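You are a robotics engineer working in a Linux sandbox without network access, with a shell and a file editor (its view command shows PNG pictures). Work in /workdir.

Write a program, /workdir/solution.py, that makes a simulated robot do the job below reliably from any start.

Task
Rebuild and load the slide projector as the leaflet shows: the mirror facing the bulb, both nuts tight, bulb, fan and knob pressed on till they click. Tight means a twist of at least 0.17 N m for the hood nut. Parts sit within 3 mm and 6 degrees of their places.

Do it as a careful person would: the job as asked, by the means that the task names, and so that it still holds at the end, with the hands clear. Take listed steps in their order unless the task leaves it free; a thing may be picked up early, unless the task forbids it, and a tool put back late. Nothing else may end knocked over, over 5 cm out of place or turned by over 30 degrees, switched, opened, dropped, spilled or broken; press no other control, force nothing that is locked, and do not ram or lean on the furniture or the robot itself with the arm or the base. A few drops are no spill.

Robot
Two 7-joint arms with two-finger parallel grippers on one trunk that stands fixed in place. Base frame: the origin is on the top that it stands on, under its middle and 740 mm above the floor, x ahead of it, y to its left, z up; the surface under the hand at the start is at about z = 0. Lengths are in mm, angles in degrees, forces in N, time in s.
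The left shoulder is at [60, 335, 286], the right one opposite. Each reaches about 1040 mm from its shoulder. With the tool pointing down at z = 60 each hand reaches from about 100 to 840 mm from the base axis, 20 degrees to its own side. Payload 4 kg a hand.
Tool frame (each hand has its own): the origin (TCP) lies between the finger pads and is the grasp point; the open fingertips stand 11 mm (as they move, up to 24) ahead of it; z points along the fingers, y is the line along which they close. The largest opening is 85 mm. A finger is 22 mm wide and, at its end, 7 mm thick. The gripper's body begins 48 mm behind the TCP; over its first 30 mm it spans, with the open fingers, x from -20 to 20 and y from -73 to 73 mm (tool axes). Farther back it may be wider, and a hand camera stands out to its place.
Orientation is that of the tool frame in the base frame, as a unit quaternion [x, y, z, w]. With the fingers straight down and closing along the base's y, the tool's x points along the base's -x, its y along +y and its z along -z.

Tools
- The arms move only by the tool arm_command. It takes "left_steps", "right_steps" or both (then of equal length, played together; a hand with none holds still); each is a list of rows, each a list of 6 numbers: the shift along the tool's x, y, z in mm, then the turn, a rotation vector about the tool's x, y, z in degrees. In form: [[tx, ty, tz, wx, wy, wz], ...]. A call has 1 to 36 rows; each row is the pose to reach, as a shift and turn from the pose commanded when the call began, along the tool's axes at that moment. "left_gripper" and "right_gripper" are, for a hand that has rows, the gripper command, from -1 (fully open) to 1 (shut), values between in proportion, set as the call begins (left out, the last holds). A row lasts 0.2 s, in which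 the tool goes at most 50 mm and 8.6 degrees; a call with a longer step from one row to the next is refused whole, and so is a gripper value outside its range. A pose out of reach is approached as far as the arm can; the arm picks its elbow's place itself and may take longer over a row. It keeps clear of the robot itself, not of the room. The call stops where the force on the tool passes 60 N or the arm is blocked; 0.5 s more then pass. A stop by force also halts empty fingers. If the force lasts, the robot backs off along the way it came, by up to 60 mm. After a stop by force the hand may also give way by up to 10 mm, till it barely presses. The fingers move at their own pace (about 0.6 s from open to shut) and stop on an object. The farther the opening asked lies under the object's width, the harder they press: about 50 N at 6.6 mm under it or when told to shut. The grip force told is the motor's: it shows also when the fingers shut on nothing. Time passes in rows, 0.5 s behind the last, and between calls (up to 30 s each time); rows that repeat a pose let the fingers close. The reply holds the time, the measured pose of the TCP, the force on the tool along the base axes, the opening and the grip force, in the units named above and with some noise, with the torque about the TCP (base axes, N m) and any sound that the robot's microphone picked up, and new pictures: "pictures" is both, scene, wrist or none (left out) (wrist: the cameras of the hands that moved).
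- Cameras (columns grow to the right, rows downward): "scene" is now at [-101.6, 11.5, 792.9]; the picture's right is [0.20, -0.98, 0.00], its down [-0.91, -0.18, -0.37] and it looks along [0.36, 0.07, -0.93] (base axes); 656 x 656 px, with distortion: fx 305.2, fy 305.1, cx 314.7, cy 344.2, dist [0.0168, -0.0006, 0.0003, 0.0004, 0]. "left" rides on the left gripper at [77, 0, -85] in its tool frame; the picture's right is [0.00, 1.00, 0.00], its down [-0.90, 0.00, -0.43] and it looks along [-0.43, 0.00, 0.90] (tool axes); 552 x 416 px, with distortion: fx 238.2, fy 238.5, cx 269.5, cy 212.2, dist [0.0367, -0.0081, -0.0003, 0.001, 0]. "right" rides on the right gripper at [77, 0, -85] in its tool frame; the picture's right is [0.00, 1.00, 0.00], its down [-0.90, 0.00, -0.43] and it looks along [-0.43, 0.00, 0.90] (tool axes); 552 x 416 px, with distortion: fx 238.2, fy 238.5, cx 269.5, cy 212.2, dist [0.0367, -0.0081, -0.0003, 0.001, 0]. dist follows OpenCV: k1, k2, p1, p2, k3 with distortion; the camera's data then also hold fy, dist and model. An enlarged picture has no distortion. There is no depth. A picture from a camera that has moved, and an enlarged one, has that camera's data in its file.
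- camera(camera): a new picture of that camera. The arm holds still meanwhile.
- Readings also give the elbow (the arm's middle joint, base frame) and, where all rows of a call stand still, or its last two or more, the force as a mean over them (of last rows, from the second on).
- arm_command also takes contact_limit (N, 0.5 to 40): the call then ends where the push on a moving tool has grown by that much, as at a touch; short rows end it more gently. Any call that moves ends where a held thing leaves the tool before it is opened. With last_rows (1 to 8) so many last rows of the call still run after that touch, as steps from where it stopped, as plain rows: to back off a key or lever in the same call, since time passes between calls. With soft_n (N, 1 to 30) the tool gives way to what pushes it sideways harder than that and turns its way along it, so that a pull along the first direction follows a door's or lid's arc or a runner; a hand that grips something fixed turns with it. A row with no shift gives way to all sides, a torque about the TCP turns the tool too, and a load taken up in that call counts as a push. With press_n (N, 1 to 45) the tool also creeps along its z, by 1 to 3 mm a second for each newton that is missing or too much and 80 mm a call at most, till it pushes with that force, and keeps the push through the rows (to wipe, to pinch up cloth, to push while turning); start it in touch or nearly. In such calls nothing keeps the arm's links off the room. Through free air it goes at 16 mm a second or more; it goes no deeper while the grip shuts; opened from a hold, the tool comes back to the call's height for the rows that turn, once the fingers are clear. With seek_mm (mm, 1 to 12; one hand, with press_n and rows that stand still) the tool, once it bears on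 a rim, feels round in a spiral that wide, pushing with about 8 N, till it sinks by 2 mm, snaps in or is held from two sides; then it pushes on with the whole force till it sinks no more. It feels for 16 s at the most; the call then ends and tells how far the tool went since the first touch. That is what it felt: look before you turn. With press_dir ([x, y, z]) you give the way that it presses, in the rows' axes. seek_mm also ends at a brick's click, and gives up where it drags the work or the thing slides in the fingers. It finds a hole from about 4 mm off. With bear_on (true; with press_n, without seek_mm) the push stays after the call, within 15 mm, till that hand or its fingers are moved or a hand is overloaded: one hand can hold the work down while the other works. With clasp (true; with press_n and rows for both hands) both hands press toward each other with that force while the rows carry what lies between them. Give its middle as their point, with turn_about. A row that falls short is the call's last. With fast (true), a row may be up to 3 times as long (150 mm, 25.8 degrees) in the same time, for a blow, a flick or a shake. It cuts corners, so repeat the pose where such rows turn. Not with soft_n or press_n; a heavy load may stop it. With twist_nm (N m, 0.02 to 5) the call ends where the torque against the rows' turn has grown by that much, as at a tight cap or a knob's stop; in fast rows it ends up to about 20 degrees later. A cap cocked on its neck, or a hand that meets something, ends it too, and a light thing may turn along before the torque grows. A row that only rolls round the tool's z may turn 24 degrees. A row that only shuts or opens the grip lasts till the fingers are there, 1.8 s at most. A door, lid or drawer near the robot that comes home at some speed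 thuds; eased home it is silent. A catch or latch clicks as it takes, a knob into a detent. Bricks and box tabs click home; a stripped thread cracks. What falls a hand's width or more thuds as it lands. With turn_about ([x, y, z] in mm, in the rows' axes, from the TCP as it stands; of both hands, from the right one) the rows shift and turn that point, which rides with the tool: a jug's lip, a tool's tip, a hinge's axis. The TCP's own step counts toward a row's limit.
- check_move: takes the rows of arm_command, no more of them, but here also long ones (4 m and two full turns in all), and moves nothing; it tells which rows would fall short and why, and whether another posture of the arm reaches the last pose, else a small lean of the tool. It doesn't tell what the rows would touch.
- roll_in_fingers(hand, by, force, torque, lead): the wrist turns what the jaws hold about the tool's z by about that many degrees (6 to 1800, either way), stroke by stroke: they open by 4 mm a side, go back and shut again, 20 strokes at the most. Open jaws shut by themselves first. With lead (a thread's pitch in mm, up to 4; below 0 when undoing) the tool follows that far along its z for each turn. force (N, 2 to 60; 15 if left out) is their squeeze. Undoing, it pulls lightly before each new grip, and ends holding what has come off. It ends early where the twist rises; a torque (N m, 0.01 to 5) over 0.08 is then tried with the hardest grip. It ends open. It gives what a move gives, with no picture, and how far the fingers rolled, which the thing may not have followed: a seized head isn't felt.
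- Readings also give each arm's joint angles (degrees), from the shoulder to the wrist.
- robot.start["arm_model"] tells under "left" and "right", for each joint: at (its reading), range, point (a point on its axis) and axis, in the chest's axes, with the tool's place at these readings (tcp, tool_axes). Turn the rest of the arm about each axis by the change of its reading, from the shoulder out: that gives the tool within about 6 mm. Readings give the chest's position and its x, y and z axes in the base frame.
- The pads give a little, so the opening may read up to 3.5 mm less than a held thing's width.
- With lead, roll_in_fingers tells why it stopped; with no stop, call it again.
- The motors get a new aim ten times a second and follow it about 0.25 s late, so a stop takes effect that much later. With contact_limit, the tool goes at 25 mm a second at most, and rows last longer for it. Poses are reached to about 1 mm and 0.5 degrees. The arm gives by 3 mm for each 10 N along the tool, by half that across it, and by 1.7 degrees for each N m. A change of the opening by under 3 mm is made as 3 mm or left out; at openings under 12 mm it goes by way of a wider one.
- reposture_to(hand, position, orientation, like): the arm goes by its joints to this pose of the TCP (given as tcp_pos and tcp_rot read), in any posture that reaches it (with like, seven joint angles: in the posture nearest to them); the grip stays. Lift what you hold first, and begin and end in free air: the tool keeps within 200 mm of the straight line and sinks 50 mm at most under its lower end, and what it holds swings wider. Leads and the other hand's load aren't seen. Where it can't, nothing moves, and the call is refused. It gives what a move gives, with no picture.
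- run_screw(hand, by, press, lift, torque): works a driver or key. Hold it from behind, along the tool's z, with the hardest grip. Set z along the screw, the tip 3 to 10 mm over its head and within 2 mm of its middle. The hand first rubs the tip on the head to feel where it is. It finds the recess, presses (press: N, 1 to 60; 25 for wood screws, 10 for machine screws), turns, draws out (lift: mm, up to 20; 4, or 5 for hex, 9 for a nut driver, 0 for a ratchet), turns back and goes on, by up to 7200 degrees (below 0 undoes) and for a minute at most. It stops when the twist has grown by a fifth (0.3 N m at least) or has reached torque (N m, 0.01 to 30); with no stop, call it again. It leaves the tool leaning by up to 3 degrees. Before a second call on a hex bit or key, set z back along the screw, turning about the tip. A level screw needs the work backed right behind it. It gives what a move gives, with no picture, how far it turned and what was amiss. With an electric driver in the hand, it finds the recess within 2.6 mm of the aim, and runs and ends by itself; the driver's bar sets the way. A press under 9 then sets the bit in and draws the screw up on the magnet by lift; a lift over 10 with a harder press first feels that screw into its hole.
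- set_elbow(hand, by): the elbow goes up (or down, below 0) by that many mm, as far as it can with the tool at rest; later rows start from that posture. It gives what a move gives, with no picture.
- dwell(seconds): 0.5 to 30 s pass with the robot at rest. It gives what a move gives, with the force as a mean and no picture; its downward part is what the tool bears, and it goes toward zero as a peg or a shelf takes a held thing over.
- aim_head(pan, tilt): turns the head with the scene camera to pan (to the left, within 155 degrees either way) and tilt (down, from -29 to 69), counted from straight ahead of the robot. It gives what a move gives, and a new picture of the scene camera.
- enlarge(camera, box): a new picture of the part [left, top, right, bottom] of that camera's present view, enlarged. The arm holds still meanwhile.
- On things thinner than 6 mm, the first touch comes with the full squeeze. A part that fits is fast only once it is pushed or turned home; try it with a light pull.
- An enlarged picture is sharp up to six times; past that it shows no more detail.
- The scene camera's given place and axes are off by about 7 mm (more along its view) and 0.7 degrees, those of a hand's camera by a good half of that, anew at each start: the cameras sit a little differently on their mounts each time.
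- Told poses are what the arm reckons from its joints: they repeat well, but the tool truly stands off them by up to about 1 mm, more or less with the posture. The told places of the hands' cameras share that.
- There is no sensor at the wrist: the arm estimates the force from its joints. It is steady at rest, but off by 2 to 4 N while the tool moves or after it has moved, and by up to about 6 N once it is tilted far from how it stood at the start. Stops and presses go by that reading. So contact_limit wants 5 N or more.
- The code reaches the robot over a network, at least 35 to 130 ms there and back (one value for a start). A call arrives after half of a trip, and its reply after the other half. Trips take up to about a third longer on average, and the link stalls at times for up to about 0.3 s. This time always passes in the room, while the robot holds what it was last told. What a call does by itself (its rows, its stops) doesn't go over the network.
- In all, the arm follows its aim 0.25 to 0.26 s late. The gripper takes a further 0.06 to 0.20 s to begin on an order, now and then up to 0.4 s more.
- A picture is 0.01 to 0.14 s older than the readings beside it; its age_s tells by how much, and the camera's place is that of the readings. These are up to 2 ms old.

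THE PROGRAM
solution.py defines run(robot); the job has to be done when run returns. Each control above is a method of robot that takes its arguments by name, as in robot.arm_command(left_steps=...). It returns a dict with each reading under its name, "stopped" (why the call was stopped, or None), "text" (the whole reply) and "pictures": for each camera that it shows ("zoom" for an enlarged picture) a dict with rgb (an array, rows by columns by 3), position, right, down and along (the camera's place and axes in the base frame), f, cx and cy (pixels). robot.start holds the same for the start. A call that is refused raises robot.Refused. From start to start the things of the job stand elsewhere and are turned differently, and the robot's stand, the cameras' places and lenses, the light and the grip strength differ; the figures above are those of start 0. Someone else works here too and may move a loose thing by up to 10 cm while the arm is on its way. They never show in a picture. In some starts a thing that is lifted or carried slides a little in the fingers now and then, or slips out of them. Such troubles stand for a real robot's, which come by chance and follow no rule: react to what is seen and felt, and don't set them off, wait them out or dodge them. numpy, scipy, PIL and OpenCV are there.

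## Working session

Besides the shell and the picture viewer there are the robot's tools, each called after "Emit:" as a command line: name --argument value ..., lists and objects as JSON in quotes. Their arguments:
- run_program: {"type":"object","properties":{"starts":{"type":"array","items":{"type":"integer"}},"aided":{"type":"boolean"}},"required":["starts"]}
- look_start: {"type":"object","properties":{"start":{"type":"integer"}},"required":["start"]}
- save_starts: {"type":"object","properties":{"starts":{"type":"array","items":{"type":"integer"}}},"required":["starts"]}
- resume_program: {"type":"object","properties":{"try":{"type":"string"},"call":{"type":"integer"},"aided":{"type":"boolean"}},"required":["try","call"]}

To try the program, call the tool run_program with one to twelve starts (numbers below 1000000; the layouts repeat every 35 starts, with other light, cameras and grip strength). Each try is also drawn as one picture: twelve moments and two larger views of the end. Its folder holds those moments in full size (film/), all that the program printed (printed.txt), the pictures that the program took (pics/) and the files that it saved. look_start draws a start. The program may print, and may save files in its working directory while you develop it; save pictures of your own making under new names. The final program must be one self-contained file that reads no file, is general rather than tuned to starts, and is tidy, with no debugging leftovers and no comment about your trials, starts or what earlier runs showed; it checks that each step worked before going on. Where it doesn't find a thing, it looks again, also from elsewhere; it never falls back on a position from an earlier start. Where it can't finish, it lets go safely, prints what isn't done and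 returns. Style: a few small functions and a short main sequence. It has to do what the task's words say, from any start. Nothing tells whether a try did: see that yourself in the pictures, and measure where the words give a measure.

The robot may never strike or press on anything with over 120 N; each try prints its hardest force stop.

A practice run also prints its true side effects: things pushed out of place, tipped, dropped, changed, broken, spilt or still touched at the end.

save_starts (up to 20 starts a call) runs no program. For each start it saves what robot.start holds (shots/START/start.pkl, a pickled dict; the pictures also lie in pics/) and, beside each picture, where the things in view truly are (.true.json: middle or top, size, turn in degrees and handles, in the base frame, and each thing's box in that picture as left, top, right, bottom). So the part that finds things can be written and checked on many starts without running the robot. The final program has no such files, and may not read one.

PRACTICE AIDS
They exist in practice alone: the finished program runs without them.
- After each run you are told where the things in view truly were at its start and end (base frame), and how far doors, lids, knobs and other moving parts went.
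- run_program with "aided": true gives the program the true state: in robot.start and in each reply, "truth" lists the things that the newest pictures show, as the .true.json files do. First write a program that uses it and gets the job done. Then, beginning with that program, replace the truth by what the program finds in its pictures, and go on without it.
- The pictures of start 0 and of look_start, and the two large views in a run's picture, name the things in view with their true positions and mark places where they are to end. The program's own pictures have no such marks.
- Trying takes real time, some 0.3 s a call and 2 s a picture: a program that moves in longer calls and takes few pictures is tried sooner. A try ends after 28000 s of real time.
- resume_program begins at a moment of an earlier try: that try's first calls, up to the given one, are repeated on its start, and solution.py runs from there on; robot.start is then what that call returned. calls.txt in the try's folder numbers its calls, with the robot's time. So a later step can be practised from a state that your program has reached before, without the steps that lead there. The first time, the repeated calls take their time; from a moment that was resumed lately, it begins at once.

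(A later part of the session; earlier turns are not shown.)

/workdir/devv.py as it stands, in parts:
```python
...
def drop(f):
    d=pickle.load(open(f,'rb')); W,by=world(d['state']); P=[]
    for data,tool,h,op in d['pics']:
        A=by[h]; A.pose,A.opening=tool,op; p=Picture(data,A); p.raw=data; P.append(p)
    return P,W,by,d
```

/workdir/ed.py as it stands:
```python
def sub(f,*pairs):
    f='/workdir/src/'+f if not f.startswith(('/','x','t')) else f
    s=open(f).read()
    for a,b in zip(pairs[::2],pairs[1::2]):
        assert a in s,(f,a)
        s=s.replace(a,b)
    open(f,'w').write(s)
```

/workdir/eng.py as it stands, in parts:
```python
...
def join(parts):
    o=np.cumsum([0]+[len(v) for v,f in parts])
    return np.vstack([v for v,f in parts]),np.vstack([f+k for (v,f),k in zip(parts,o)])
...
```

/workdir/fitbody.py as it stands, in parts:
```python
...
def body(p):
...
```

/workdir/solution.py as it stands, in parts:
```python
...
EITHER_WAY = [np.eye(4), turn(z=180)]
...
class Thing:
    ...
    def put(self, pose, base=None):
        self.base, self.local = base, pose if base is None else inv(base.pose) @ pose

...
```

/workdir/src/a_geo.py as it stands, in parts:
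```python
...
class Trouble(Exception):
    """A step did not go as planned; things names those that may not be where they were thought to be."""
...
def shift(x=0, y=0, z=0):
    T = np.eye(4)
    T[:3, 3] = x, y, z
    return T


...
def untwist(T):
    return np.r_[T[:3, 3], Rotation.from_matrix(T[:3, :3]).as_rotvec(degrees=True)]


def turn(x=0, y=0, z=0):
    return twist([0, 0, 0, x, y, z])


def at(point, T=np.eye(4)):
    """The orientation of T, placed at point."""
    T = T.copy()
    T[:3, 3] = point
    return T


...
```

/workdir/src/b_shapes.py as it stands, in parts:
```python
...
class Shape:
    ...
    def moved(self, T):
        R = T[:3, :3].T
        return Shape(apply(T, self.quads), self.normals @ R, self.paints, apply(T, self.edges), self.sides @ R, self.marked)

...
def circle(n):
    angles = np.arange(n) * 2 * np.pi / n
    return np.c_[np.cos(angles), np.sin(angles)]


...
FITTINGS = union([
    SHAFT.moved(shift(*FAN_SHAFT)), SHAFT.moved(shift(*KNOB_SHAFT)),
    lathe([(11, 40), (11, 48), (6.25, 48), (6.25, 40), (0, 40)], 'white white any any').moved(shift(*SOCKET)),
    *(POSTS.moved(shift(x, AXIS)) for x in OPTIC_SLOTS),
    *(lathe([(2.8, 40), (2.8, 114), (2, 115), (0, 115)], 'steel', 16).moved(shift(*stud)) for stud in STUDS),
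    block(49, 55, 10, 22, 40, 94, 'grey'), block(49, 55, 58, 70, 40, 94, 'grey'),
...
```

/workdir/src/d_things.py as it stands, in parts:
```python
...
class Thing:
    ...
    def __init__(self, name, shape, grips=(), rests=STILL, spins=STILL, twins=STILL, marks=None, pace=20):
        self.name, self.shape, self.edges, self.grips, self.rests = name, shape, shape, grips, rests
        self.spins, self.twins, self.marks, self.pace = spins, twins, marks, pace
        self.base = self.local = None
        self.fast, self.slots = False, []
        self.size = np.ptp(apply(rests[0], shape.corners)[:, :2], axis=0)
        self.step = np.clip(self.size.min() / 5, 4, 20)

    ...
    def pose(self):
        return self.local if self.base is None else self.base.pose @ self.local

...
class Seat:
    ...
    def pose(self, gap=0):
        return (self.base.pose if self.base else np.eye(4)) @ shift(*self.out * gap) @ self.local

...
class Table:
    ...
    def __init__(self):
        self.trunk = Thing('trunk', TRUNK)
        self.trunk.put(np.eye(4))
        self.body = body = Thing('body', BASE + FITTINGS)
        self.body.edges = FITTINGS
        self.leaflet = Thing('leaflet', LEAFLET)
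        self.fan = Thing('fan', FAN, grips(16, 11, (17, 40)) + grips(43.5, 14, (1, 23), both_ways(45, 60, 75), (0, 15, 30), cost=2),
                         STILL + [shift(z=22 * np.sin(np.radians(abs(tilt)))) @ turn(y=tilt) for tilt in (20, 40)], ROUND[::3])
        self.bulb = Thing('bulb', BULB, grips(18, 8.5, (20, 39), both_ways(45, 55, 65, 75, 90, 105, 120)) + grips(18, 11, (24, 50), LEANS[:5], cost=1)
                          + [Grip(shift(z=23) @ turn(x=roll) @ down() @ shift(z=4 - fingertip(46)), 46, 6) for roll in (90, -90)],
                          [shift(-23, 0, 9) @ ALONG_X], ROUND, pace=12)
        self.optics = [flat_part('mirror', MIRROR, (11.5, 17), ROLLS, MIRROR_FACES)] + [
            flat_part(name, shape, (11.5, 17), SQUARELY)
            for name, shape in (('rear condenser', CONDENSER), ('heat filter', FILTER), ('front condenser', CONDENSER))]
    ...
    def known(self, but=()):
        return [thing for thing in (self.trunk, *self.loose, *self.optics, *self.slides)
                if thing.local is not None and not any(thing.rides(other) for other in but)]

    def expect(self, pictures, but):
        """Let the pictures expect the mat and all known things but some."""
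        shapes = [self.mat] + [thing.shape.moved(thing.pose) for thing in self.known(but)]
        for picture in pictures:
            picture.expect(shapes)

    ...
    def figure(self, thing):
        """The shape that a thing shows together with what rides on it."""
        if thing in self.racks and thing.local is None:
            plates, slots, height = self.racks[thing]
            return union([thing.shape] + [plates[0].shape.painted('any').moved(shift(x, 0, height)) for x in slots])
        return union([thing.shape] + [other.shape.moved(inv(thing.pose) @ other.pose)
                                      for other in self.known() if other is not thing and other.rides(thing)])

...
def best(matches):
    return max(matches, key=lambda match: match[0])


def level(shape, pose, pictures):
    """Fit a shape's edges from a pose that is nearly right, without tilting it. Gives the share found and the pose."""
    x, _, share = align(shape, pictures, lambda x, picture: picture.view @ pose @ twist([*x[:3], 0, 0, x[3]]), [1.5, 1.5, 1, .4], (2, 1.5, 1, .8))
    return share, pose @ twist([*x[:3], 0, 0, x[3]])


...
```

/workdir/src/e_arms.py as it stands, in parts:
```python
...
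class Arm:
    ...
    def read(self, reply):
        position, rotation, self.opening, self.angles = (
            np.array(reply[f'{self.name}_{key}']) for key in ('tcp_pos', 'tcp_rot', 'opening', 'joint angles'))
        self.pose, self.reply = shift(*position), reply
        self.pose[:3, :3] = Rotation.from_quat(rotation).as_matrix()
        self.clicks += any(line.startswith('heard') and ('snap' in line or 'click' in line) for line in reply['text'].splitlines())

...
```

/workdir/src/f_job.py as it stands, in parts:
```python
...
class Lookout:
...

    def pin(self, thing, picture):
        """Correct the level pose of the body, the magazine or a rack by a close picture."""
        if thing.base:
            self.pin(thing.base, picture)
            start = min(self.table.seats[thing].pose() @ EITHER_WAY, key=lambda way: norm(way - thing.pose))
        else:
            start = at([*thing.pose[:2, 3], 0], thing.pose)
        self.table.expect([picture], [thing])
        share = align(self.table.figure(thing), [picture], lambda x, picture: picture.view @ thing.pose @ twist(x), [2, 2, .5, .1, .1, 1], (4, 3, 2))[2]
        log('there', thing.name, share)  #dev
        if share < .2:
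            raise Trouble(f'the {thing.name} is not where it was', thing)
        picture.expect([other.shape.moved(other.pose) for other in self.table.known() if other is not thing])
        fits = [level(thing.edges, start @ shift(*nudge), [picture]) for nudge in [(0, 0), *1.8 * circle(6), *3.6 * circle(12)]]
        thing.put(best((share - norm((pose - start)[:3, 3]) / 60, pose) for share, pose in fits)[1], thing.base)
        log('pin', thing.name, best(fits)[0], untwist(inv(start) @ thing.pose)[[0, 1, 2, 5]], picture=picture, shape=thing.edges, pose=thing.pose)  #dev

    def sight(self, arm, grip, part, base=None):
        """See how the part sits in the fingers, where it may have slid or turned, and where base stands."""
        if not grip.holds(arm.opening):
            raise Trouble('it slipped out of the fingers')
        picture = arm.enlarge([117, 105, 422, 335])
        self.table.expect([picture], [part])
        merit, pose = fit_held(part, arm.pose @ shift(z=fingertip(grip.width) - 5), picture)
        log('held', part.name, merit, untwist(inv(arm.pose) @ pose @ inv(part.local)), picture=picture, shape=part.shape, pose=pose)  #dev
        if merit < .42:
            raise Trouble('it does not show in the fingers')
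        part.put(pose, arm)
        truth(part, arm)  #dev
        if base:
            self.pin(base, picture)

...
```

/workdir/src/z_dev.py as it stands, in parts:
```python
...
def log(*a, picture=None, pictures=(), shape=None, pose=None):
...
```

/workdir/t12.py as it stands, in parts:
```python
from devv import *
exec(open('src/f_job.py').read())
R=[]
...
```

View /workdir/tmp/m35.jpg

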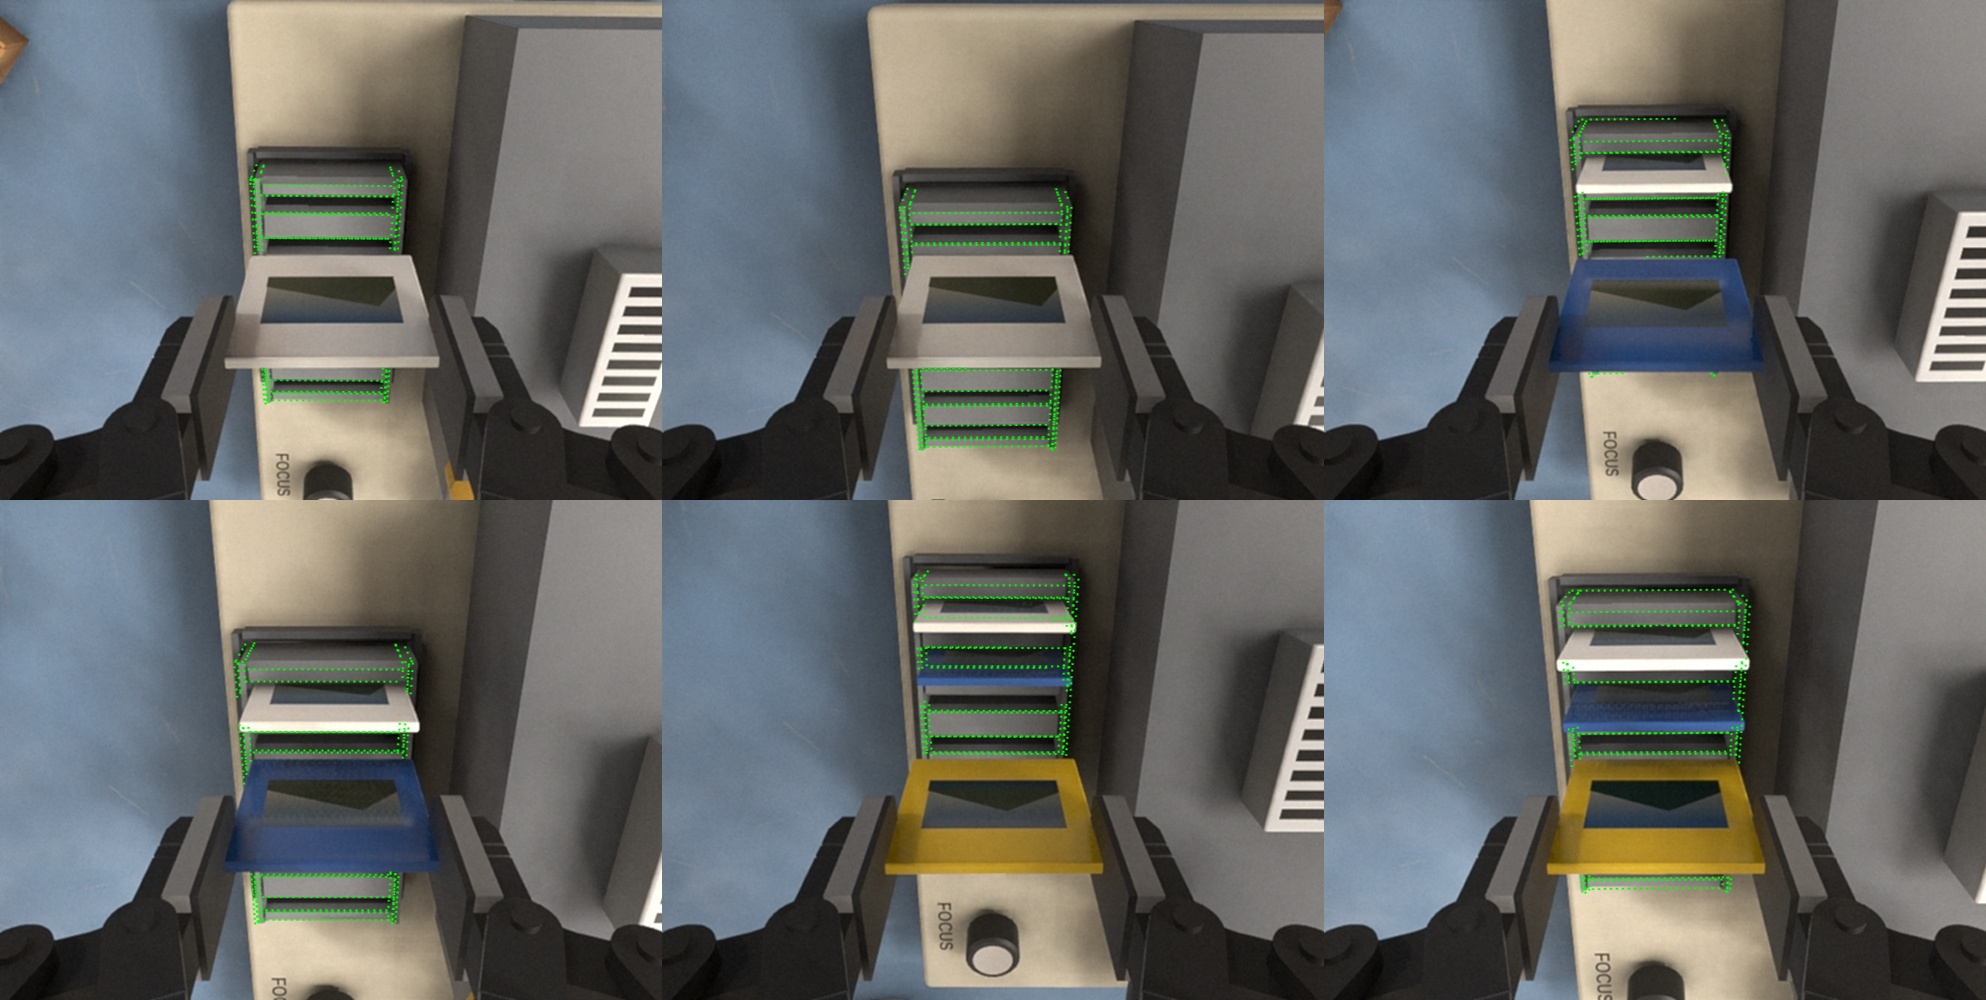

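```bash
cd /workdir; cat > t29.py <<'E'
import sys; from devv import *
for s in sys.argv[1:]:
  fs=sorted(glob.glob(f'runs/022_start{s}/dbg/*.pkl')); ims=[]
  for a,b in zip(fs,fs[1:]):
    if 'held' not in a or 'pin_body' not in b or (s=='36' and int(a.split('/')[-1][:3])>75): continue
    P,W,by,d=drop(a); p=P[0]; thing=W.body
    ref=[t for t in d['truth'] if 'body' in t['name']]
    start=at([*thing.pose[:2,3],0],thing.pose); out=[]
    p.expect([o.shape.moved(o.pose) for o in W.known() if o is not thing])
    for shape in (thing.shape,FITTINGS):
        fits = [level(shape, start @ shift(*nudge), [p]) for nudge in [(0, 0), *1.8 * circle(6), *3.6 * circle(12)]]
        poses=np.array([f[1] for f in fits]); sh=np.array([f[0] for f in fits]); sc=sh-norm(poses[:,:3,3]-start[:3,3],axis=1)/60
        keep=[]
        for i in np.argsort(-sc):
            if all(norm(poses[i][:3,3]-poses[j][:3,3])>1.2 for j in keep): keep.append(i)
        out.append(' | '.join('%.2f %s'%(sh[i],untwist(poses[i])[[0,1,2,5]].round(1)) for i in keep[:2 if shape is thing.shape else 1]))
    print(s,a.split('/')[-1][:14],p.arm.hand[0],'  ||  '.join(out),flush=True)
  print([(t['centre'],t['yaw']) for t in ref])
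E
(OMP_NUM_THREADS=1 python3 t29.py 35 36 > tmp/a.txt &  OMP_NUM_THREADS=1 python3 t29.py 37 > tmp/b.txt; wait); cat tmp/a.txt tmp/b.txt | sed 's/  */ /g'
```

```text
35 004_held_fan.p l 0.81 [ 277.2 72.5 -0.9 -139.2] | 0.81 [ 275.4 71.7 0.8 -139.2] || 0.77 [ 275.8 71.4 -0.1 -139. ]
35 006_held_fan.p l 0.80 [ 276.8 72.2 -0.8 -139.1] | 0.61 [ 276. 70. 0.6 -139.1] || 0.77 [ 276.8 72.1 -0.9 -139.1]
35 009_held_bulb. l 0.74 [ 276.2 72.2 -1.1 -139. ] | 0.44 [ 273.7 70.4 -1. -139.3] || 0.73 [ 276.3 72.2 -1. -139. ]
35 011_held_bulb. l 0.69 [ 276. 72.6 -0.9 -139.1] | 0.54 [ 277.9 71.2 -0.2 -139.4] || 0.69 [ 276. 72.6 -0.8 -139. ]
35 024_held_mirro r 0.72 [ 276. 71.6 0.5 -138.6] | 0.50 [ 278.1 73.3 0.6 -138.6] || 0.68 [ 275.9 71.7 0.4 -138.7]
35 026_held_mirro r 0.74 [ 276.2 72. 0.4 -138.6] | 0.48 [ 276.4 73.6 -0.9 -138.8] || 0.72 [ 276.1 72. 0.3 -138.7]
35 030_held_rear_ l 0.78 [ 277.3 71.4 -1.7 -139. ] | 0.54 [ 275.7 69.8 -1.6 -138.9] || 0.75 [ 277.2 71.4 -1.8 -139.1]
35 032_held_rear_ l 0.75 [ 277.1 71.2 -1.7 -139.1] | 0.48 [ 279.5 73.1 -1.4 -139. ] || 0.73 [ 277. 71.2 -1.8 -139.1]
35 037_held_rear_ r 0.74 [ 275.8 71.3 0.1 -138.6] | 0.50 [ 277.9 73. 0.2 -138.6] || 0.71 [ 275.8 71.3 0.1 -138.6]
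35 039_held_rear_ r 0.72 [ 275.9 71.2 0.3 -138.6] | 0.45 [ 277.5 72.7 0.3 -138.7] || 0.71 [ 275.8 71.2 0.2 -138.6]
35 044_held_heat_ l 0.72 [ 276.9 71.2 -1.6 -139.1] | 0.43 [ 278.8 72.3 -1.1 -139.1] || 0.75 [ 276.9 71.1 -1.5 -139.1]
35 046_held_heat_ l 0.73 [ 276.8 71.4 -1.7 -139.1] | 0.38 [ 279.4 69.6 1. -139. ] || 0.74 [ 276.8 71.4 -1.7 -139.1]
35 050_held_front l 0.76 [ 276.6 71.4 -1.8 -139.1] | 0.46 [ 279.5 70.6 0.1 -139.1] || 0.74 [ 276.5 71.4 -1.8 -139.1]
35 052_held_front l 0.67 [ 276.6 71.1 -1.7 -139.1] | 0.35 [ 277.8 72.2 -1.8 -139.2] || 0.68 [ 276.7 71.1 -1.6 -139.1]
35 057_held_hood. l 0.79 [ 277.7 70. -0.2 -138.9] | 0.81 [ 279. 67.9 -0.1 -139.1] || 0.84 [ 276.9 69.7 -0.1 -139.1]
35 059_held_hood. l 0.75 [ 277.1 69.6 -0. -139.1] | 0.76 [ 274.6 67.4 0.2 -139.1] || 0.68 [ 276.9 69.4 0.2 -139.1]
35 063_held_rear_ l 0.76 [ 277.7 71.6 -1.7 -138.7] | 0.59 [ 279.5 71.4 -0.2 -138.8] || 0.62 [ 279.1 71.2 -0.2 -139.1]
35 065_held_rear_ l 0.72 [ 277.7 72.1 -1.5 -138.9] | 0.61 [ 279.2 71.6 -0.2 -139. ] || 0.58 [ 279.5 71.1 0.2 -139.3]
35 076_held_front l 0.83 [ 277. 70.5 -0.1 -139. ] | 0.83 [ 276.3 71.5 -0.7 -139. ] || 0.80 [ 277. 70.6 -0.1 -139. ]
35 078_held_front l 0.84 [ 276.6 71.3 -0.8 -138.9] | 0.33 [ 279.7 74.5 -1. -139. ] || 0.83 [ 276.8 71.2 -0.5 -138.9]
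35 081_held_knob. l 0.77 [ 276.3 71.1 -2.3 -138.9] | 0.66 [ 279.9 69.7 0.7 -139. ] || 0.64 [ 276.4 70.3 -1.5 -139. ]
35 083_held_knob. l 0.76 [ 276.1 71.5 -2.1 -138.9] | 0.42 [ 278.9 71.4 0.7 -139.1] || 0.83 [ 276.3 70.9 -1.2 -138.9]
35 086_held_lens. r 0.81 [ 277.1 71.2 0.2 -138.6] | 0.69 [ 275.1 73.3 0.3 -138.6] || 0.45 [ 276.4 70.8 0. -138.9]
35 088_held_lens. r 0.82 [ 277.6 72.6 -0.7 -138.6] | 0.80 [ 276.7 72.5 0.2 -138.6] || 0.53 [ 276.4 69.6 0. -139. ]
35 092_held_magaz r 0.70 [ 276. 73.1 0.1 -138.8] | 0.59 [ 277.8 70.9 -0.1 -138.9] || 0.68 [ 276.2 73. 0.1 -138.8]
35 094_held_magaz r 0.61 [ 276. 72.8 0.2 -138.8] | 0.56 [ 277.8 70.7 0. -138.8] || 0.60 [ 276. 72.8 0.2 -138.8]
35 098_held_white l 0.73 [ 277.5 73.2 0.1 -139.1] | 0.69 [ 273.7 69.9 0.1 -139.1] || 0.72 [ 273.9 69.9 0.1 -139. ]
35 101_held_white l 0.71 [ 277.8 73.1 0.9 -139.1] | 0.61 [ 273.4 69.5 0.1 -139.1] || 0.54 [ 276.6 69.8 -0.1 -139.1]
35 107_held_blue_ l 0.74 [ 272.6 69. 0.1 -139.1] | 0.71 [ 273.7 70. -0. -139.1] || 0.60 [ 276.8 72.9 -0. -139.2]
35 110_held_blue_ l 0.67 [ 273.9 69.8 0.1 -139.2] | 0.64 [ 275.3 71.1 -0.1 -139.2] || 0.56 [ 277.2 72.8 -0.2 -139.2]
35 116_held_yello l 0.62 [ 274.5 70.1 0.1 -139.2] | 0.63 [ 273.4 69.2 -0. -139.2] || 0.65 [ 273.4 69.2 -0. -139.2]
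35 119_held_yello l 0.69 [ 274.3 70.1 -0.1 -139.2] | 0.68 [ 272.7 68.7 0.1 -139.1] || 0.56 [ 277. 72.6 -0.1 -139.3]
35 125_held_green l 0.75 [ 275.2 71.1 -0.2 -139.1] | 0.77 [ 278.1 73.9 -1.1 -139.2] || 0.78 [ 275.1 71.1 -0.1 -139.2]
35 128_held_green l 0.82 [ 275.1 70.8 0. -139.1] | 0.73 [ 277.1 72.6 0. -139.1] || 0.75 [ 275.2 70.8 0.1 -139.1]
35 133_held_red_s l 0.78 [ 277.1 72.2 -0.7 -139.1] | 0.52 [ 279.7 69.1 -0.4 -139. ] || 0.74 [ 277.1 72.2 -0.6 -139.1]
35 136_held_red_s l 0.73 [ 277.1 72.2 -0.8 -139.1] | 0.51 [ 279.5 69.3 -0.4 -139. ] || 0.67 [ 277.1 72.2 -0.9 -139.1]
35 141_held_orang l 0.73 [ 277.4 71.9 -0.9 -139.1] | 0.49 [ 279.9 68.9 -0.6 -139. ] || 0.69 [ 277.3 72. -0.9 -139.1]
35 144_held_orang l 0.75 [ 277.2 72.2 -1.2 -139.2] | 0.46 [ 275.5 73.4 0.6 -139. ] || 0.71 [ 277.1 72.2 -1.1 -139.1]
[([278.0, 74.0, 58.0], -139.0)]
36 006_held_fan.p l 0.69 [203.8 37.5 0.9 -88.3] | 0.52 [204.2 39.1 0.1 -88.3] || 0.72 [203.8 37.5 0.8 -88.3]
36 008_held_fan.p l 0.73 [203.7 37.4 1. -88.3] | 0.40 [203.7 35.5 0.9 -88.4] || 0.77 [203.7 37.4 1.1 -88.3]
36 015_held_bulb. r 0.62 [204.5 37.4 -0.4 -88.7] | 0.44 [207.4 37. 0.6 -88.3] || 0.62 [204.6 37.4 -0.3 -88.7]
36 017_held_bulb. r 0.62 [204.7 37.6 -0.4 -88.8] | 0.45 [207.5 37.1 0.2 -88.4] || 0.63 [204.7 37.6 -0.4 -88.8]
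36 032_held_mirro r 0.78 [203.6 38.6 0.3 -89.1] | 0.53 [203.6 36.3 0.2 -89.1] || 0.75 [203.6 38.6 0.3 -89.1]
36 034_held_mirro r 0.75 [203.8 38.4 0.6 -89.1] | 0.49 [203.7 40.9 0.5 -89.1] || 0.74 [203.8 38.4 0.6 -89.1]
36 038_held_rear_ l 0.72 [203.7 37. 1.3 -88.3] | 0.44 [205. 37.6 1.2 -89. ] || 0.76 [203.7 37. 1.3 -88.3]
36 040_held_rear_ l 0.72 [203.8 37. 1.2 -88.3] | 0.39 [201.9 36.5 0.7 -88.1] || 0.73 [203.8 37. 1.1 -88.3]
36 044_held_heat_ l 0.72 [203.3 36.9 1.2 -88.3] | 0.46 [205. 37. 0.6 -88.6] || 0.75 [203.3 36.9 1.2 -88.3]
36 046_held_heat_ l 0.73 [203.5 36.9 1.1 -88.3] | 0.43 [205.3 37.2 0.8 -88.6] || 0.75 [203.5 36.9 1.1 -88.3]
36 050_held_front r 0.71 [205.1 38.5 0.1 -89.1] | 0.45 [202.1 38.6 -0.3 -89.1] || 0.72 [205.2 38.4 0.2 -89. ]
36 052_held_front r 0.76 [205.4 38.6 0.6 -89.1] | 0.46 [205.3 41.2 0.5 -89.1] || 0.76 [205.4 38.6 0.6 -89.1]
36 057_held_hood. l 0.72 [204.7 37. -0.3 -88.7] | 0.70 [204.8 39. 0.2 -88.7] || 0.72 [204.6 36.9 -0.3 -88.8]
36 059_held_hood. l 0.76 [202.4 37.4 0.6 -88.5] | 0.69 [202.3 40.2 0.4 -88.4] || 0.79 [202.2 37.2 0.6 -88.7]
36 061_held_hood. l 0.76 [202.6 37.4 0.3 -88.4] | 0.64 [202.6 34.7 0.2 -88.4] || 0.77 [202.2 37.2 0.1 -88.7]
36 063_held_hood. l 0.72 [202.2 37.4 0.4 -88.4] | 0.64 [202.1 40.3 0.2 -88.4] || 0.71 [202. 37.3 0.3 -88.6]
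36 068_held_hood. l 0.80 [202.4 38. -0.2 -88.3] | 0.75 [202.7 35.2 0. -88.3] || 0.78 [202.4 37.9 -0.3 -88.4]
36 070_held_hood. l 0.73 [202.1 37.7 0.1 -88.4] | 0.65 [202.2 35. -0.1 -88.3] || 0.73 [202.1 37.7 0.1 -88.5]
36 072_held_hood. l 0.71 [202.3 38. 0. -88.4] | 0.61 [202.1 40.8 -0.2 -88.3] || 0.68 [202.5 38.1 0.1 -88.2]
36 074_held_hood. l 0.72 [202.3 37.9 0.1 -88.3] | 0.61 [202.2 40.3 0.2 -88.4] || 0.72 [202. 37.9 -0.1 -88.4]
[([204.0, 38.0, 58.0], -89.0)]
37 004_held_fan.p r 0.72 [347.7 -25.7 -0.1 -94.6] | 0.53 [347.5 -28.6 -0.3 -94.6] || 0.78 [347.8 -25.6 0.1 -94.6]
37 006_held_fan.p r 0.68 [347.8 -25. -0. -94.6] | 0.51 [345.7 -25. -2.5 -94.5] || 0.76 [347.7 -25.8 -0. -94.6]
37 013_held_bulb. r 0.78 [347.6 -26.5 -0.3 -94.5] | 0.50 [346.7 -24.6 0.1 -94.8] || 0.76 [347.5 -26.5 -0.3 -94.5]
37 015_held_bulb. r 0.71 [347.6 -26.6 -0.3 -94.6] | 0.43 [345.4 -25.3 0.2 -93.8] || 0.70 [347.6 -26.6 -0.3 -94.5]
37 028_held_mirro r 0.74 [347.8 -25.8 0. -94.6] | 0.46 [346. -24.2 -1.6 -94.7] || 0.77 [347.7 -25.8 -0. -94.6]
37 030_held_mirro r 0.74 [347.8 -25.6 0. -94.5] | 0.48 [345.8 -24. -1.5 -94.5] || 0.76 [347.7 -25.7 0. -94.5]
37 038_held_rear_ l 0.75 [347.1 -26.5 -0.1 -94.7] | 0.50 [347.3 -22.1 -0.2 -94.7] || 0.70 [347.2 -26.3 -0.1 -94.4]
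37 040_held_rear_ l 0.76 [347.1 -26.9 0.2 -94.8] | 0.71 [347.2 -25.2 0.1 -94.8] || 0.73 [347.4 -26.2 0.2 -94.5]
37 052_held_heat_ r 0.89 [346.9 -26.6 -0.8 -94.5] | 0.57 [346.7 -29.2 -0.8 -94.5] || 0.80 [346.9 -26.1 -0.4 -94.5]
37 054_held_heat_ r 0.89 [347.3 -26.2 -0. -94.5] | 0.51 [350.3 -25.9 0.3 -94.5] || 0.89 [347.3 -26.2 -0. -94.5]
37 060_held_front l 0.70 [347. -25.5 -0.1 -94.3] | 0.56 [348. -25.8 0.7 -94.2] || 0.73 [347.2 -25.5 0. -94.3]
37 062_held_front l 0.66 [347.5 -25.6 -0.2 -94.4] | 0.43 [349.7 -26.1 1.2 -93.8] || 0.68 [347.5 -25.6 -0.3 -94.4]
37 067_held_hood. l 0.75 [350.2 -26.1 -0.1 -94.4] | 0.75 [350. -28.7 -0.1 -94.4] || 0.77 [350.4 -26. 0.2 -94.4]
37 069_held_hood. l 0.68 [348. -26. 0.3 -94.5] | 0.63 [348.3 -23.1 0.2 -94.4] || 0.64 [348. -26. 0.3 -94.5]
37 073_held_rear_ r 0.79 [347.9 -24.9 -0.2 -94.5] | 0.57 [348.1 -22.4 -0.3 -94.6] || 0.69 [348.4 -25.3 0.1 -94.5]
37 075_held_rear_ r 0.80 [347.6 -25. -0.2 -94.6] | 0.56 [347.4 -27. -0.2 -94.6] || 0.66 [347.9 -25.5 0.1 -94.6]
37 078_held_front r 0.86 [347.4 -25.9 -0.5 -94.6] | 0.59 [347.8 -23.7 -0. -94.8] || 0.86 [347.4 -25.9 -0.6 -94.6]
37 080_held_front r 0.84 [347.4 -25.6 -0.2 -94.6] | 0.63 [348.7 -23.2 1.2 -95. ] || 0.83 [347.4 -25.7 -0.3 -94.6]
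37 083_held_knob. r 0.78 [346.5 -25.1 -1.3 -94.5] | 0.71 [345.3 -25.9 -2.4 -94.5] || 0.75 [347.3 -25.3 -0.4 -94.5]
37 085_held_knob. r 0.52 [347.5 -25.3 -0.4 -94.6] | 0.52 [345.6 -25.5 -1.7 -94.4] || 0.55 [347.4 -25.3 -0.4 -94.5]
37 088_held_lens. r 0.87 [348.1 -25.3 -0.2 -95. ] | 0.64 [347.2 -22.4 0. -94.5] || 0.85 [347.3 -25.6 -0.1 -94.6]
37 090_held_lens. r 0.81 [347.4 -25.7 -1.9 -94.9] | 0.79 [348. -25.4 -0.8 -94.9] || 0.86 [346.9 -25.8 -0.5 -94.4]
37 094_held_magaz l 0.73 [348. -25.2 -0.3 -94.6] | 0.56 [350.6 -25.4 -0.1 -94.5] || 0.70 [348. -25.3 -0.3 -94.6]
37 096_held_magaz l 0.65 [348. -25.5 -0.1 -94.6] | 0.57 [345.5 -25.4 0.3 -94.6] || 0.63 [348. -25.5 -0. -94.6]
37 100_held_white r 0.52 [348.3 -25.8 0.5 -94.7] | 0.46 [349.1 -28.1 0.4 -94.3] || 0.79 [349.6 -25.8 -0. -94.5]
37 103_held_white r 0.61 [348.1 -25.7 0. -94.6] | 0.54 [347.2 -24.1 -1.3 -94.6] || 0.80 [347.9 -25.6 -0. -94.6]
37 108_held_blue_ l 0.86 [348. -25.6 0.1 -94.5] | 0.86 [347.8 -27.4 0.1 -94.5] || 0.77 [348. -25.6 -0. -94.5]
37 111_held_blue_ l 0.86 [347.8 -24.7 0. -94.5] | 0.70 [347.5 -28.7 0.1 -94.5] || 0.71 [347.7 -25.6 0.1 -94.5]
37 116_held_yello r 0.78 [347.8 -23.1 0.7 -94.5] | 0.74 [347.5 -24.5 -0. -94.6] || 0.75 [347.4 -28.1 0.3 -94.5]
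37 119_held_yello r 0.71 [347.6 -25.8 -0.7 -94.4] | 0.66 [347.5 -28.3 -0.2 -94.4] || 0.67 [347.2 -28.4 -0.3 -94.6]
37 124_held_green l 0.75 [348.1 -25.2 0.5 -94.5] | 0.62 [348.3 -22.7 0.5 -94.5] || 0.60 [348. -25.2 -0. -94.5]
37 127_held_green l 0.72 [348. -25.3 0.2 -94.5] | 0.66 [347.8 -22.6 -1.8 -94.5] || 0.60 [347.9 -25.2 -0.1 -94.5]
37 132_held_red_s l 0.76 [347.7 -25.3 0.4 -94.5] | 0.54 [347.9 -22.2 -0. -94.5] || 0.71 [347.7 -25.3 -0.1 -94.5]
37 135_held_red_s l 0.76 [347.8 -25.2 0.2 -94.5] | 0.53 [348.1 -21.8 0.1 -94.5] || 0.71 [347.8 -25.2 0.3 -94.5]
37 140_held_orang l 0.66 [347.8 -25.2 -0. -94.5] | 0.49 [351.7 -25.5 0.3 -94.5] || 0.65 [347.8 -25.2 -0.1 -94.5]
37 143_held_orang l 0.68 [347.9 -25.2 -0.2 -94.5] | 0.41 [348. -23.5 -0.2 -94.5] || 0.62 [347.9 -25.2 -0.2 -94.4]
[([348.0, -25.0, 58.0], -95.0)]
```

```bash
cd /workdir; cat > t29.py <<'E'
import sys; from devv import *
for s in sys.argv[1:]:
  fs=sorted(glob.glob(f'runs/022_start{s}/dbg/*.pkl')); ims=[]
  for a,b in zip(fs,fs[1:]):
    if 'held' not in a or 'pin_body' not in b or (s=='36' and int(a.split('/')[-1][:3])>75): continue
    if not any(k in a for k in ('hood','slide','lens','nut','knob')): continue
    P,W,by,d=drop(a); p=P[0]; thing=W.body
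    for x in (W.magazine,*W.slides):
        if x.base is W.seats[x].base: x.local=min(W.seats[x].local@EITHER_WAY,key=lambda T:norm(T-x.local))
    ref=[t for t in d['truth'] if 'body' in t['name']]
    start=at([*thing.pose[:2,3],0],thing.pose); out=[]
    W.expect([p],[thing]); shape=W.figure(thing); t=time.time()
    fits = [level(shape, start @ shift(*nudge), [p]) for nudge in [(0, 0), *1.8 * circle(6), *3.6 * circle(12)]]
    poses=np.array([f[1] for f in fits]); sh=np.array([f[0] for f in fits]); sc=sh-norm(poses[:,:3,3]-start[:3,3],axis=1)/60
    keep=[]
    for i in np.argsort(-sc):
        if all(norm(poses[i][:3,3]-poses[j][:3,3])>1.2 for j in keep): keep.append(i)
    out.append(' | '.join('%.2f %s'%(sh[i],untwist(poses[i])[[0,1,2,5]].round(1)) for i in keep[:2]))
    t=time.time()-t
    far=max(level(shape, start @ shift(31,47) @ turn(z=7) @ shift(*nudge), [p])[0] for nudge in [(0, 0), *3.6 * circle(12)])
    thing.put(poses[keep[0]]); own=W.magazine if 'slide' in a else thing
    p.expect([o.shape.moved(o.pose) for o in W.known() if o is not own])
    s2,p2=level(own.shape,own.pose,[p])
    print(s,a.split('/')[-1][:14],p.arm.hand[0],*out,'%.1fs far %.2f own %.2f'%(t,far,s2),untwist(inv(own.pose)@p2)[[0,1,2,5]].round(1),flush=True)
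  print([(t['centre'],t['yaw']) for t in ref])
E
(OMP_NUM_THREADS=1 python3 t29.py 35 36 > tmp/a.txt &  OMP_NUM_THREADS=1 python3 t29.py 37 > tmp/b.txt; wait); cat tmp/a.txt tmp/b.txt | sed 's/  */ /g'
```

```text
35 057_held_hood. l 0.79 [ 277.7 70. -0.2 -138.9] | 0.81 [ 279. 67.9 -0.1 -139.1] 0.3s far 0.00 own 0.78 [ 0. 0. -0. 0.]
35 059_held_hood. l 0.75 [ 277.1 69.6 -0. -139.1] | 0.76 [ 274.6 67.4 0.2 -139.1] 0.3s far 0.05 own 0.73 [ 0.1 -0.1 -0. -0.1]
35 063_held_rear_ l 0.55 [ 275.8 69.8 -2. -139.1] | 0.46 [ 277.5 69.4 -0.3 -138.9] 2.1s far 0.05 own 0.83 [-1.7 -0.6 -0.3 0.1]
35 065_held_rear_ l 0.44 [ 278.1 72.1 -1. -138.9] | 0.47 [ 275.9 70.2 -1.5 -139.1] 2.1s far 0.04 own 0.75 [ 0.4 -0.5 -0.7 0. ]
35 076_held_front l 0.78 [ 276.5 69.6 -0.8 -139.3] | 0.63 [ 278.5 67.2 0.7 -139.1] 0.9s far 0.14 own 0.84 [-1.1 -0.6 0.4 0.1]
35 078_held_front l 0.58 [ 276. 70.5 -0.6 -139.3] | 0.53 [ 275.4 72.2 -0.9 -138.5] 2.2s far 0.16 own 0.83 [-1. -0.6 -0.3 0.4]
35 081_held_knob. l 0.70 [ 276.2 70.9 -2.4 -139.1] | 0.61 [ 279.9 69.7 0.7 -138.9] 0.7s far 0.03 own 0.76 [-0.2 -0.1 0.1 0.1]
35 083_held_knob. l 0.72 [ 276.1 71.6 -2.2 -138.9] | 0.39 [ 278.8 71.4 0.5 -139.1] 0.9s far 0.04 own 0.75 [-0. 0. -0. -0.]
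35 086_held_lens. r 0.74 [ 276.8 72.3 -0.6 -138.6] | 0.59 [ 277.2 71. 0.2 -138.6] 0.4s far 0.05 own 0.75 [0.1 0.6 0.2 0. ]
35 088_held_lens. r 0.82 [ 277.6 72.6 -0.7 -138.6] | 0.80 [ 276.7 72.5 0.2 -138.6] 0.3s far 0.04 own 0.82 [-0. -0.2 -0.1 0.1]
35 098_held_white l 0.51 [ 276.6 71.8 -1.7 -139.4] | 0.49 [ 277.7 73.2 0.6 -139.2] 3.4s far 0.07 own 0.74 [ 0.2 -0.2 -0.4 0.1]
35 101_held_white l 0.46 [ 276.9 70.3 -2.2 -139.5] | 0.47 [ 277.7 73.1 0.7 -139.1] 3.5s far 0.05 own 0.60 [ 0.2 -0. -0.4 0.2]
35 107_held_blue_ l 0.49 [ 276.8 72.4 0.7 -139.1] | 0.45 [ 277.7 71.2 0.1 -139. ] 3.9s far 0.06 own 0.67 [ 0.3 -0.6 0.3 -0. ]
35 110_held_blue_ l 0.49 [ 277.2 72.5 0.7 -139.2] | 0.38 [ 274.6 70.3 0.7 -139.2] 3.5s far 0.06 own 0.62 [ 0.9 0.2 -1.6 -0. ]
35 116_held_yello l 0.48 [ 277. 71.4 -0.8 -139.1] | 0.46 [ 277.6 70.1 -1.7 -139.2] 5.5s far 0.06 own 0.67 [ 0.1 -0.1 0.1 -0.1]
35 119_held_yello l 0.53 [ 276.8 72.1 0.5 -139.2] | 0.48 [ 277.6 71.2 0.4 -139.2] 4.1s far 0.06 own 0.64 [ 0.5 0.2 -1.5 0. ]
35 125_held_green l 0.53 [ 277.8 70.6 -1.6 -139.2] | 0.51 [ 276.9 72. 0.4 -139.2] 7.4s far 0.08 own 0.70 [-0.1 -0.4 1.8 0. ]
35 128_held_green l 0.54 [ 276.6 71.4 -1.1 -139.4] | 0.52 [ 277.6 70.4 -1.3 -139.2] 5.6s far 0.07 own 0.70 [ 0.1 -0.3 -0.1 0.2]
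35 133_held_red_s l 0.55 [ 278.6 70.7 -2.4 -139. ] | 0.53 [ 277.8 71.5 -2.2 -139. ] 4.5s far 0.06 own 0.71 [-0.1 0.1 -0.3 -0.1]
35 136_held_red_s l 0.57 [ 277.4 72.2 -2.4 -139.1] | 0.53 [ 278.7 70.8 -2.5 -139. ] 5.8s far 0.06 own 0.60 [0.1 0.6 0. 0. ]
35 141_held_orang l 0.55 [ 277.7 71.9 -2.6 -139. ] | 0.44 [ 278.1 70.7 -0.4 -138.9] 4.9s far 0.08 own 0.71 [-0. 0.5 -0.1 -0. ]
35 144_held_orang l 0.57 [ 277.6 72.1 -2.5 -139. ] | 0.46 [ 279.6 69.8 -2.6 -139.1] 5.3s far 0.07 own 0.58 [0.1 0.4 0.2 0. ]
[([278.0, 74.0, 58.0], -139.0)]
36 057_held_hood. l 0.72 [204.7 37. -0.3 -88.7] | 0.70 [204.8 39. 0.2 -88.7] 0.3s far 0.00 own 0.74 [-0.3 0.2 0.1 0.2]
36 059_held_hood. l 0.76 [202.4 37.4 0.6 -88.5] | 0.69 [202.3 40.2 0.4 -88.4] 0.3s far 0.03 own 0.75 [-0.2 0.2 0. 0.1]
36 061_held_hood. l 0.76 [202.6 37.4 0.3 -88.4] | 0.64 [202.6 34.7 0.2 -88.4] 0.3s far 0.05 own 0.77 [-0.1 0.1 0. 0.1]
36 063_held_hood. l 0.72 [202.2 37.4 0.4 -88.4] | 0.64 [202.1 40.3 0.2 -88.4] 0.3s far 0.06 own 0.71 [-0.1 0.1 0. 0.1]
36 068_held_hood. l 0.80 [202.4 38. -0.2 -88.3] | 0.75 [202.7 35.2 0. -88.3] 0.3s far 0.00 own 0.77 [0.1 0. 0. 0. ]
36 070_held_hood. l 0.73 [202.1 37.7 0.1 -88.4] | 0.65 [202.2 35. -0.1 -88.3] 0.3s far 0.10 own 0.74 [-0. 0.1 0. 0. ]
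36 072_held_hood. l 0.71 [202.3 38. 0. -88.4] | 0.61 [202.1 40.8 -0.2 -88.3] 0.3s far 0.14 own 0.70 [0. 0. 0. 0.]
36 074_held_hood. l 0.72 [202.3 37.9 0.1 -88.3] | 0.61 [202.2 40.3 0.2 -88.4] 0.3s far 0.15 own 0.71 [ 0.1 -0.1 0. -0.1]
[([204.0, 38.0, 58.0], -89.0)]
37 067_held_hood. l 0.75 [350.2 -26.1 -0.1 -94.4] | 0.75 [350. -28.7 -0.1 -94.4] 0.3s far 0.00 own 0.75 [-0.2 0.1 0.1 0. ]
37 069_held_hood. l 0.68 [348. -26. 0.3 -94.5] | 0.63 [348.3 -23.1 0.2 -94.4] 0.3s far 0.04 own 0.67 [-0.1 0. -0. 0. ]
37 073_held_rear_ r 0.55 [347.7 -27. -0.5 -94.6] | 0.51 [347.9 -24.9 -0.4 -94.6] 2.1s far 0.04 own 0.68 [-1.3 -0. 0.1 0.1]
37 075_held_rear_ r 0.56 [347.3 -27.1 -0.9 -94.7] | 0.48 [347.7 -25. -0.3 -94.6] 1.7s far 0.05 own 0.80 [-2. 0. 0.4 0.1]
37 078_held_front r 0.83 [347.5 -26.1 -0.8 -94.7] | 0.57 [348.3 -23.4 0.5 -94.8] 2.5s far 0.07 own 0.87 [-0.1 -0.1 0.2 0.1]
37 080_held_front r 0.80 [347.4 -25.9 -0.6 -94.7] | 0.50 [348.4 -23.6 0.8 -94.9] 2.5s far 0.08 own 0.84 [-0.2 -0.1 0.3 0.1]
37 083_held_knob. r 0.76 [346.4 -25.1 -1.3 -94.5] | 0.70 [345.4 -25.7 -2.2 -94.5] 0.6s far 0.10 own 0.79 [ 0. -0. -0. -0.]
37 085_held_knob. r 0.67 [345.2 -25.6 -1.9 -94.3] | 0.61 [347.9 -26. -0.3 -94.9] 0.7s far 0.06 own 0.52 [-0. 0.2 0.1 -0. ]
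37 088_held_lens. r 0.76 [348.1 -25.4 -0.4 -95. ] | 0.55 [347.5 -22.5 -0.1 -94.6] 0.5s far 0.04 own 0.89 [-0. 0.1 0.1 -0.1]
37 090_held_lens. r 0.81 [347.4 -25.7 -1.9 -94.9] | 0.79 [348. -25.4 -0.8 -94.9] 0.5s far 0.07 own 0.80 [ 0.2 -0.3 -0.9 0.1]
37 100_held_white r 0.64 [348.7 -26.1 1.5 -94.7] | 0.56 [347.4 -26. 2. -94.8] 3.2s far 0.13 own 0.61 [ 0. 0.6 0.4 -0.2]
37 103_held_white r 0.64 [349.2 -26. 1.8 -94.6] | 0.52 [347.4 -26.2 0.2 -94.9] 4.2s far 0.11 own 0.60 [ 0.1 0.3 0. -0.2]
37 108_held_blue_ l 0.57 [348.1 -25. 0.2 -94.5] | 0.53 [349.8 -24.8 -1.9 -94.6] 4.8s far 0.04 own 0.61 [ 0. 0.1 0.1 -0. ]
37 111_held_blue_ l 0.60 [347.8 -25.6 0.2 -94.5] | 0.50 [349.1 -25.7 -0.1 -94.6] 4.6s far 0.05 own 0.59 [ 0. 0.1 -0.1 -0.1]
37 116_held_yello r 0.58 [347.6 -25.7 0.7 -94.6] | 0.48 [348. -26.5 -0.1 -94.9] 4.7s far 0.06 own 0.56 [ 0. -0.4 0.9 -0. ]
37 119_held_yello r 0.55 [347.7 -26.1 0.2 -94.6] | 0.45 [348.9 -26.5 0.2 -94.7] 6.8s far 0.08 own 0.75 [-0.1 -0.5 1. -0.1]
37 124_held_green l 0.61 [348. -25.5 -0.3 -94.8] | 0.45 [349.5 -24.9 -0.8 -94.4] 5.2s far 0.04 own 0.59 [-0.1 -0.3 0.2 0.3]
37 127_held_green l 0.51 [347.9 -25.4 -0. -94.6] | 0.45 [349.5 -25. -1.2 -94.3] 3.9s far 0.06 own 0.51 [-0.1 -0.2 -0.2 0.2]
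37 132_held_red_s l 0.64 [347.8 -25.4 -1. -94.5] | 0.50 [349.2 -25.4 -1.6 -94.6] 4.7s far 0.05 own 0.60 [-0. -0.2 -0. 0. ]
37 135_held_red_s l 0.63 [347.9 -25.3 -0.5 -94.4] | 0.46 [346.2 -25. -1.1 -94.5] 4.8s far 0.05 own 0.59 [-0. -0. 0.2 0. ]
37 140_held_orang l 0.63 [348.1 -25.1 -0.8 -94.4] | 0.42 [351.4 -25.2 -1.1 -94.5] 4.7s far 0.06 own 0.64 [ 0.1 -0.1 0.4 0. ]
37 143_held_orang l 0.65 [348.1 -25.1 -0.8 -94.4] | 0.44 [351.1 -25.2 -1.2 -94.4] 5.2s far 0.08 own 0.62 [ 0. -0.1 0.2 0. ]
[([348.0, -25.0, 58.0], -95.0)]
```

```bash
cd /workdir; python3 - <<'E'
from ed import sub
s=open('src/f_job.py').read()
a=s.index("    def pin(self"); b=s.index("    def sight(self")
s=s[:a]+'''    def pin(self, thing, picture):
        """Correct the pose of the body, the magazine or a rack by a close picture, first with all that is joined to it."""
        root = thing.base or thing
        self.table.expect([picture], [root])
        start, figure = at([*root.pose[:2, 3], 0], root.pose), self.table.figure(root)
        fits = [level(figure, start @ shift(*nudge), [picture]) for nudge in [(0, 0), *2 * circle(6), *3.6 * circle(6)[:, ::-1]]]
        merit, pose = best((share - norm((pose - start)[:3, 3]) / 30, pose) for share, pose in fits)
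        log('there', root.name, merit, untwist(inv(start) @ pose)[[0, 1, 2, 5]])  #dev
        if merit < .25:
            raise Trouble(f'the {root.name} is not where it was', root)
        root.put(pose)
        if thing.base:
            thing.local = min(self.table.seats[thing].local @ EITHER_WAY, key=lambda way: norm(way - thing.local))
        picture.expect([other.shape.moved(other.pose) for other in self.table.known() if other is not thing])
        share, pose = level(thing.shape, thing.pose, [picture])
        log('pin', thing.name, share, untwist(inv(thing.pose) @ pose)[[0, 1, 2, 5]], picture=picture, shape=thing.shape, pose=pose)  #dev
        thing.put(pose, thing.base)

'''+s[b:]
open('src/f_job.py','w').write(s)
sub('d_things.py',"(2, 1.5, 1, .8))\n    return share, pose @","(2, 1.3, .8))\n    return share, pose @",
"self.name, self.shape, self.edges, self.grips, self.rests = name, shape, shape, grips, rests","self.name, self.shape, self.grips, self.rests = name, shape, grips, rests",
"        self.body.edges = FITTINGS\n","")
E
cat t12.py
```

```text
from devv import *
exec(open('src/f_job.py').read())
R=[]
HOOKS['plan']=lambda n,tot,first,arm,grip,seat: R.append(f'{n[:6]}:{tot:.1f}{arm[0]}{grip}'+('*' if seat else ''))
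class Rob: start={f'{h}_{k}':v for h in('left','right') for k,v in dict(tcp_pos=[0,0,0],tcp_rot=[0,0,0,1],force=[0,0,0],opening=85).items()}|{'text':'','left_joint angles':[0]*7,'right_joint angles':[0]*7}
def layout(s):
    b=Fitter(Rob); t=b.table; by={x.name:x for x in (*t.loose,*t.optics,*t.slides)}
    for n,(ba,l) in pickle.load(open(f'tmp/lay{s}.pkl','rb')).items(): by[n].base,by[n].local=by.get(ba),l
    t.leaflet.put(pickle.load(open(f'tmp/layout{s}.pkl','rb'))['leaflet'][1])
    t.low,t.high=np.array([-50,-550]),np.array([730,690])
    for a in b.arms: a.pose=a.rest
    return b,t
def route(b,part):
    t=b.table; seat=t.seats[part]
    try:
        for _ in range(5):
            arm,grip,s,s0,s1=b.plan(part); part.put(s.pose(),s.base)
            if s is seat: break
    except Trouble: pass
    part.put(seat.pose(),seat.base)
if __name__=='__main__':
  for s in map(int,sys.argv[1:]):
    b,t=layout(s); R.clear(); t0=time.process_time()
    relief=Relief(union(x.shape.moved(x.pose) for x in (t.trunk,t.body,t.leaflet)))
    nv=[sum(bool(b.views(arm,apply(t.body.pose,[0,0,50]),d,[tu],[ti,-ti,ti+15,ti-15],relief)) for tu,d,ti in ((-100, 400, 10), (-100, 250, -10), (0, 330, 25), (0, 250, 0), (100, 250, 10), (100, 400, -10))) for arm in b.arms]
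    for part,seat in t.seats.items():
        route(b,part)
        try:
            top=part.shape.corners[:,2].max()
            if seat.screws: b.easiest(part, grips(24.5, 11, (4.5, 30), [0], range(0, 360, 15)))
            else: b.easiest(part,grips(0, 5, (top, top + 22), (0, 15, -15, 90, -90), range(0, 360, 30)))
        except Trouble: R.append('NOPRESS')
    print(s,nv,*R,round(time.process_time()-t0),flush=True)
```

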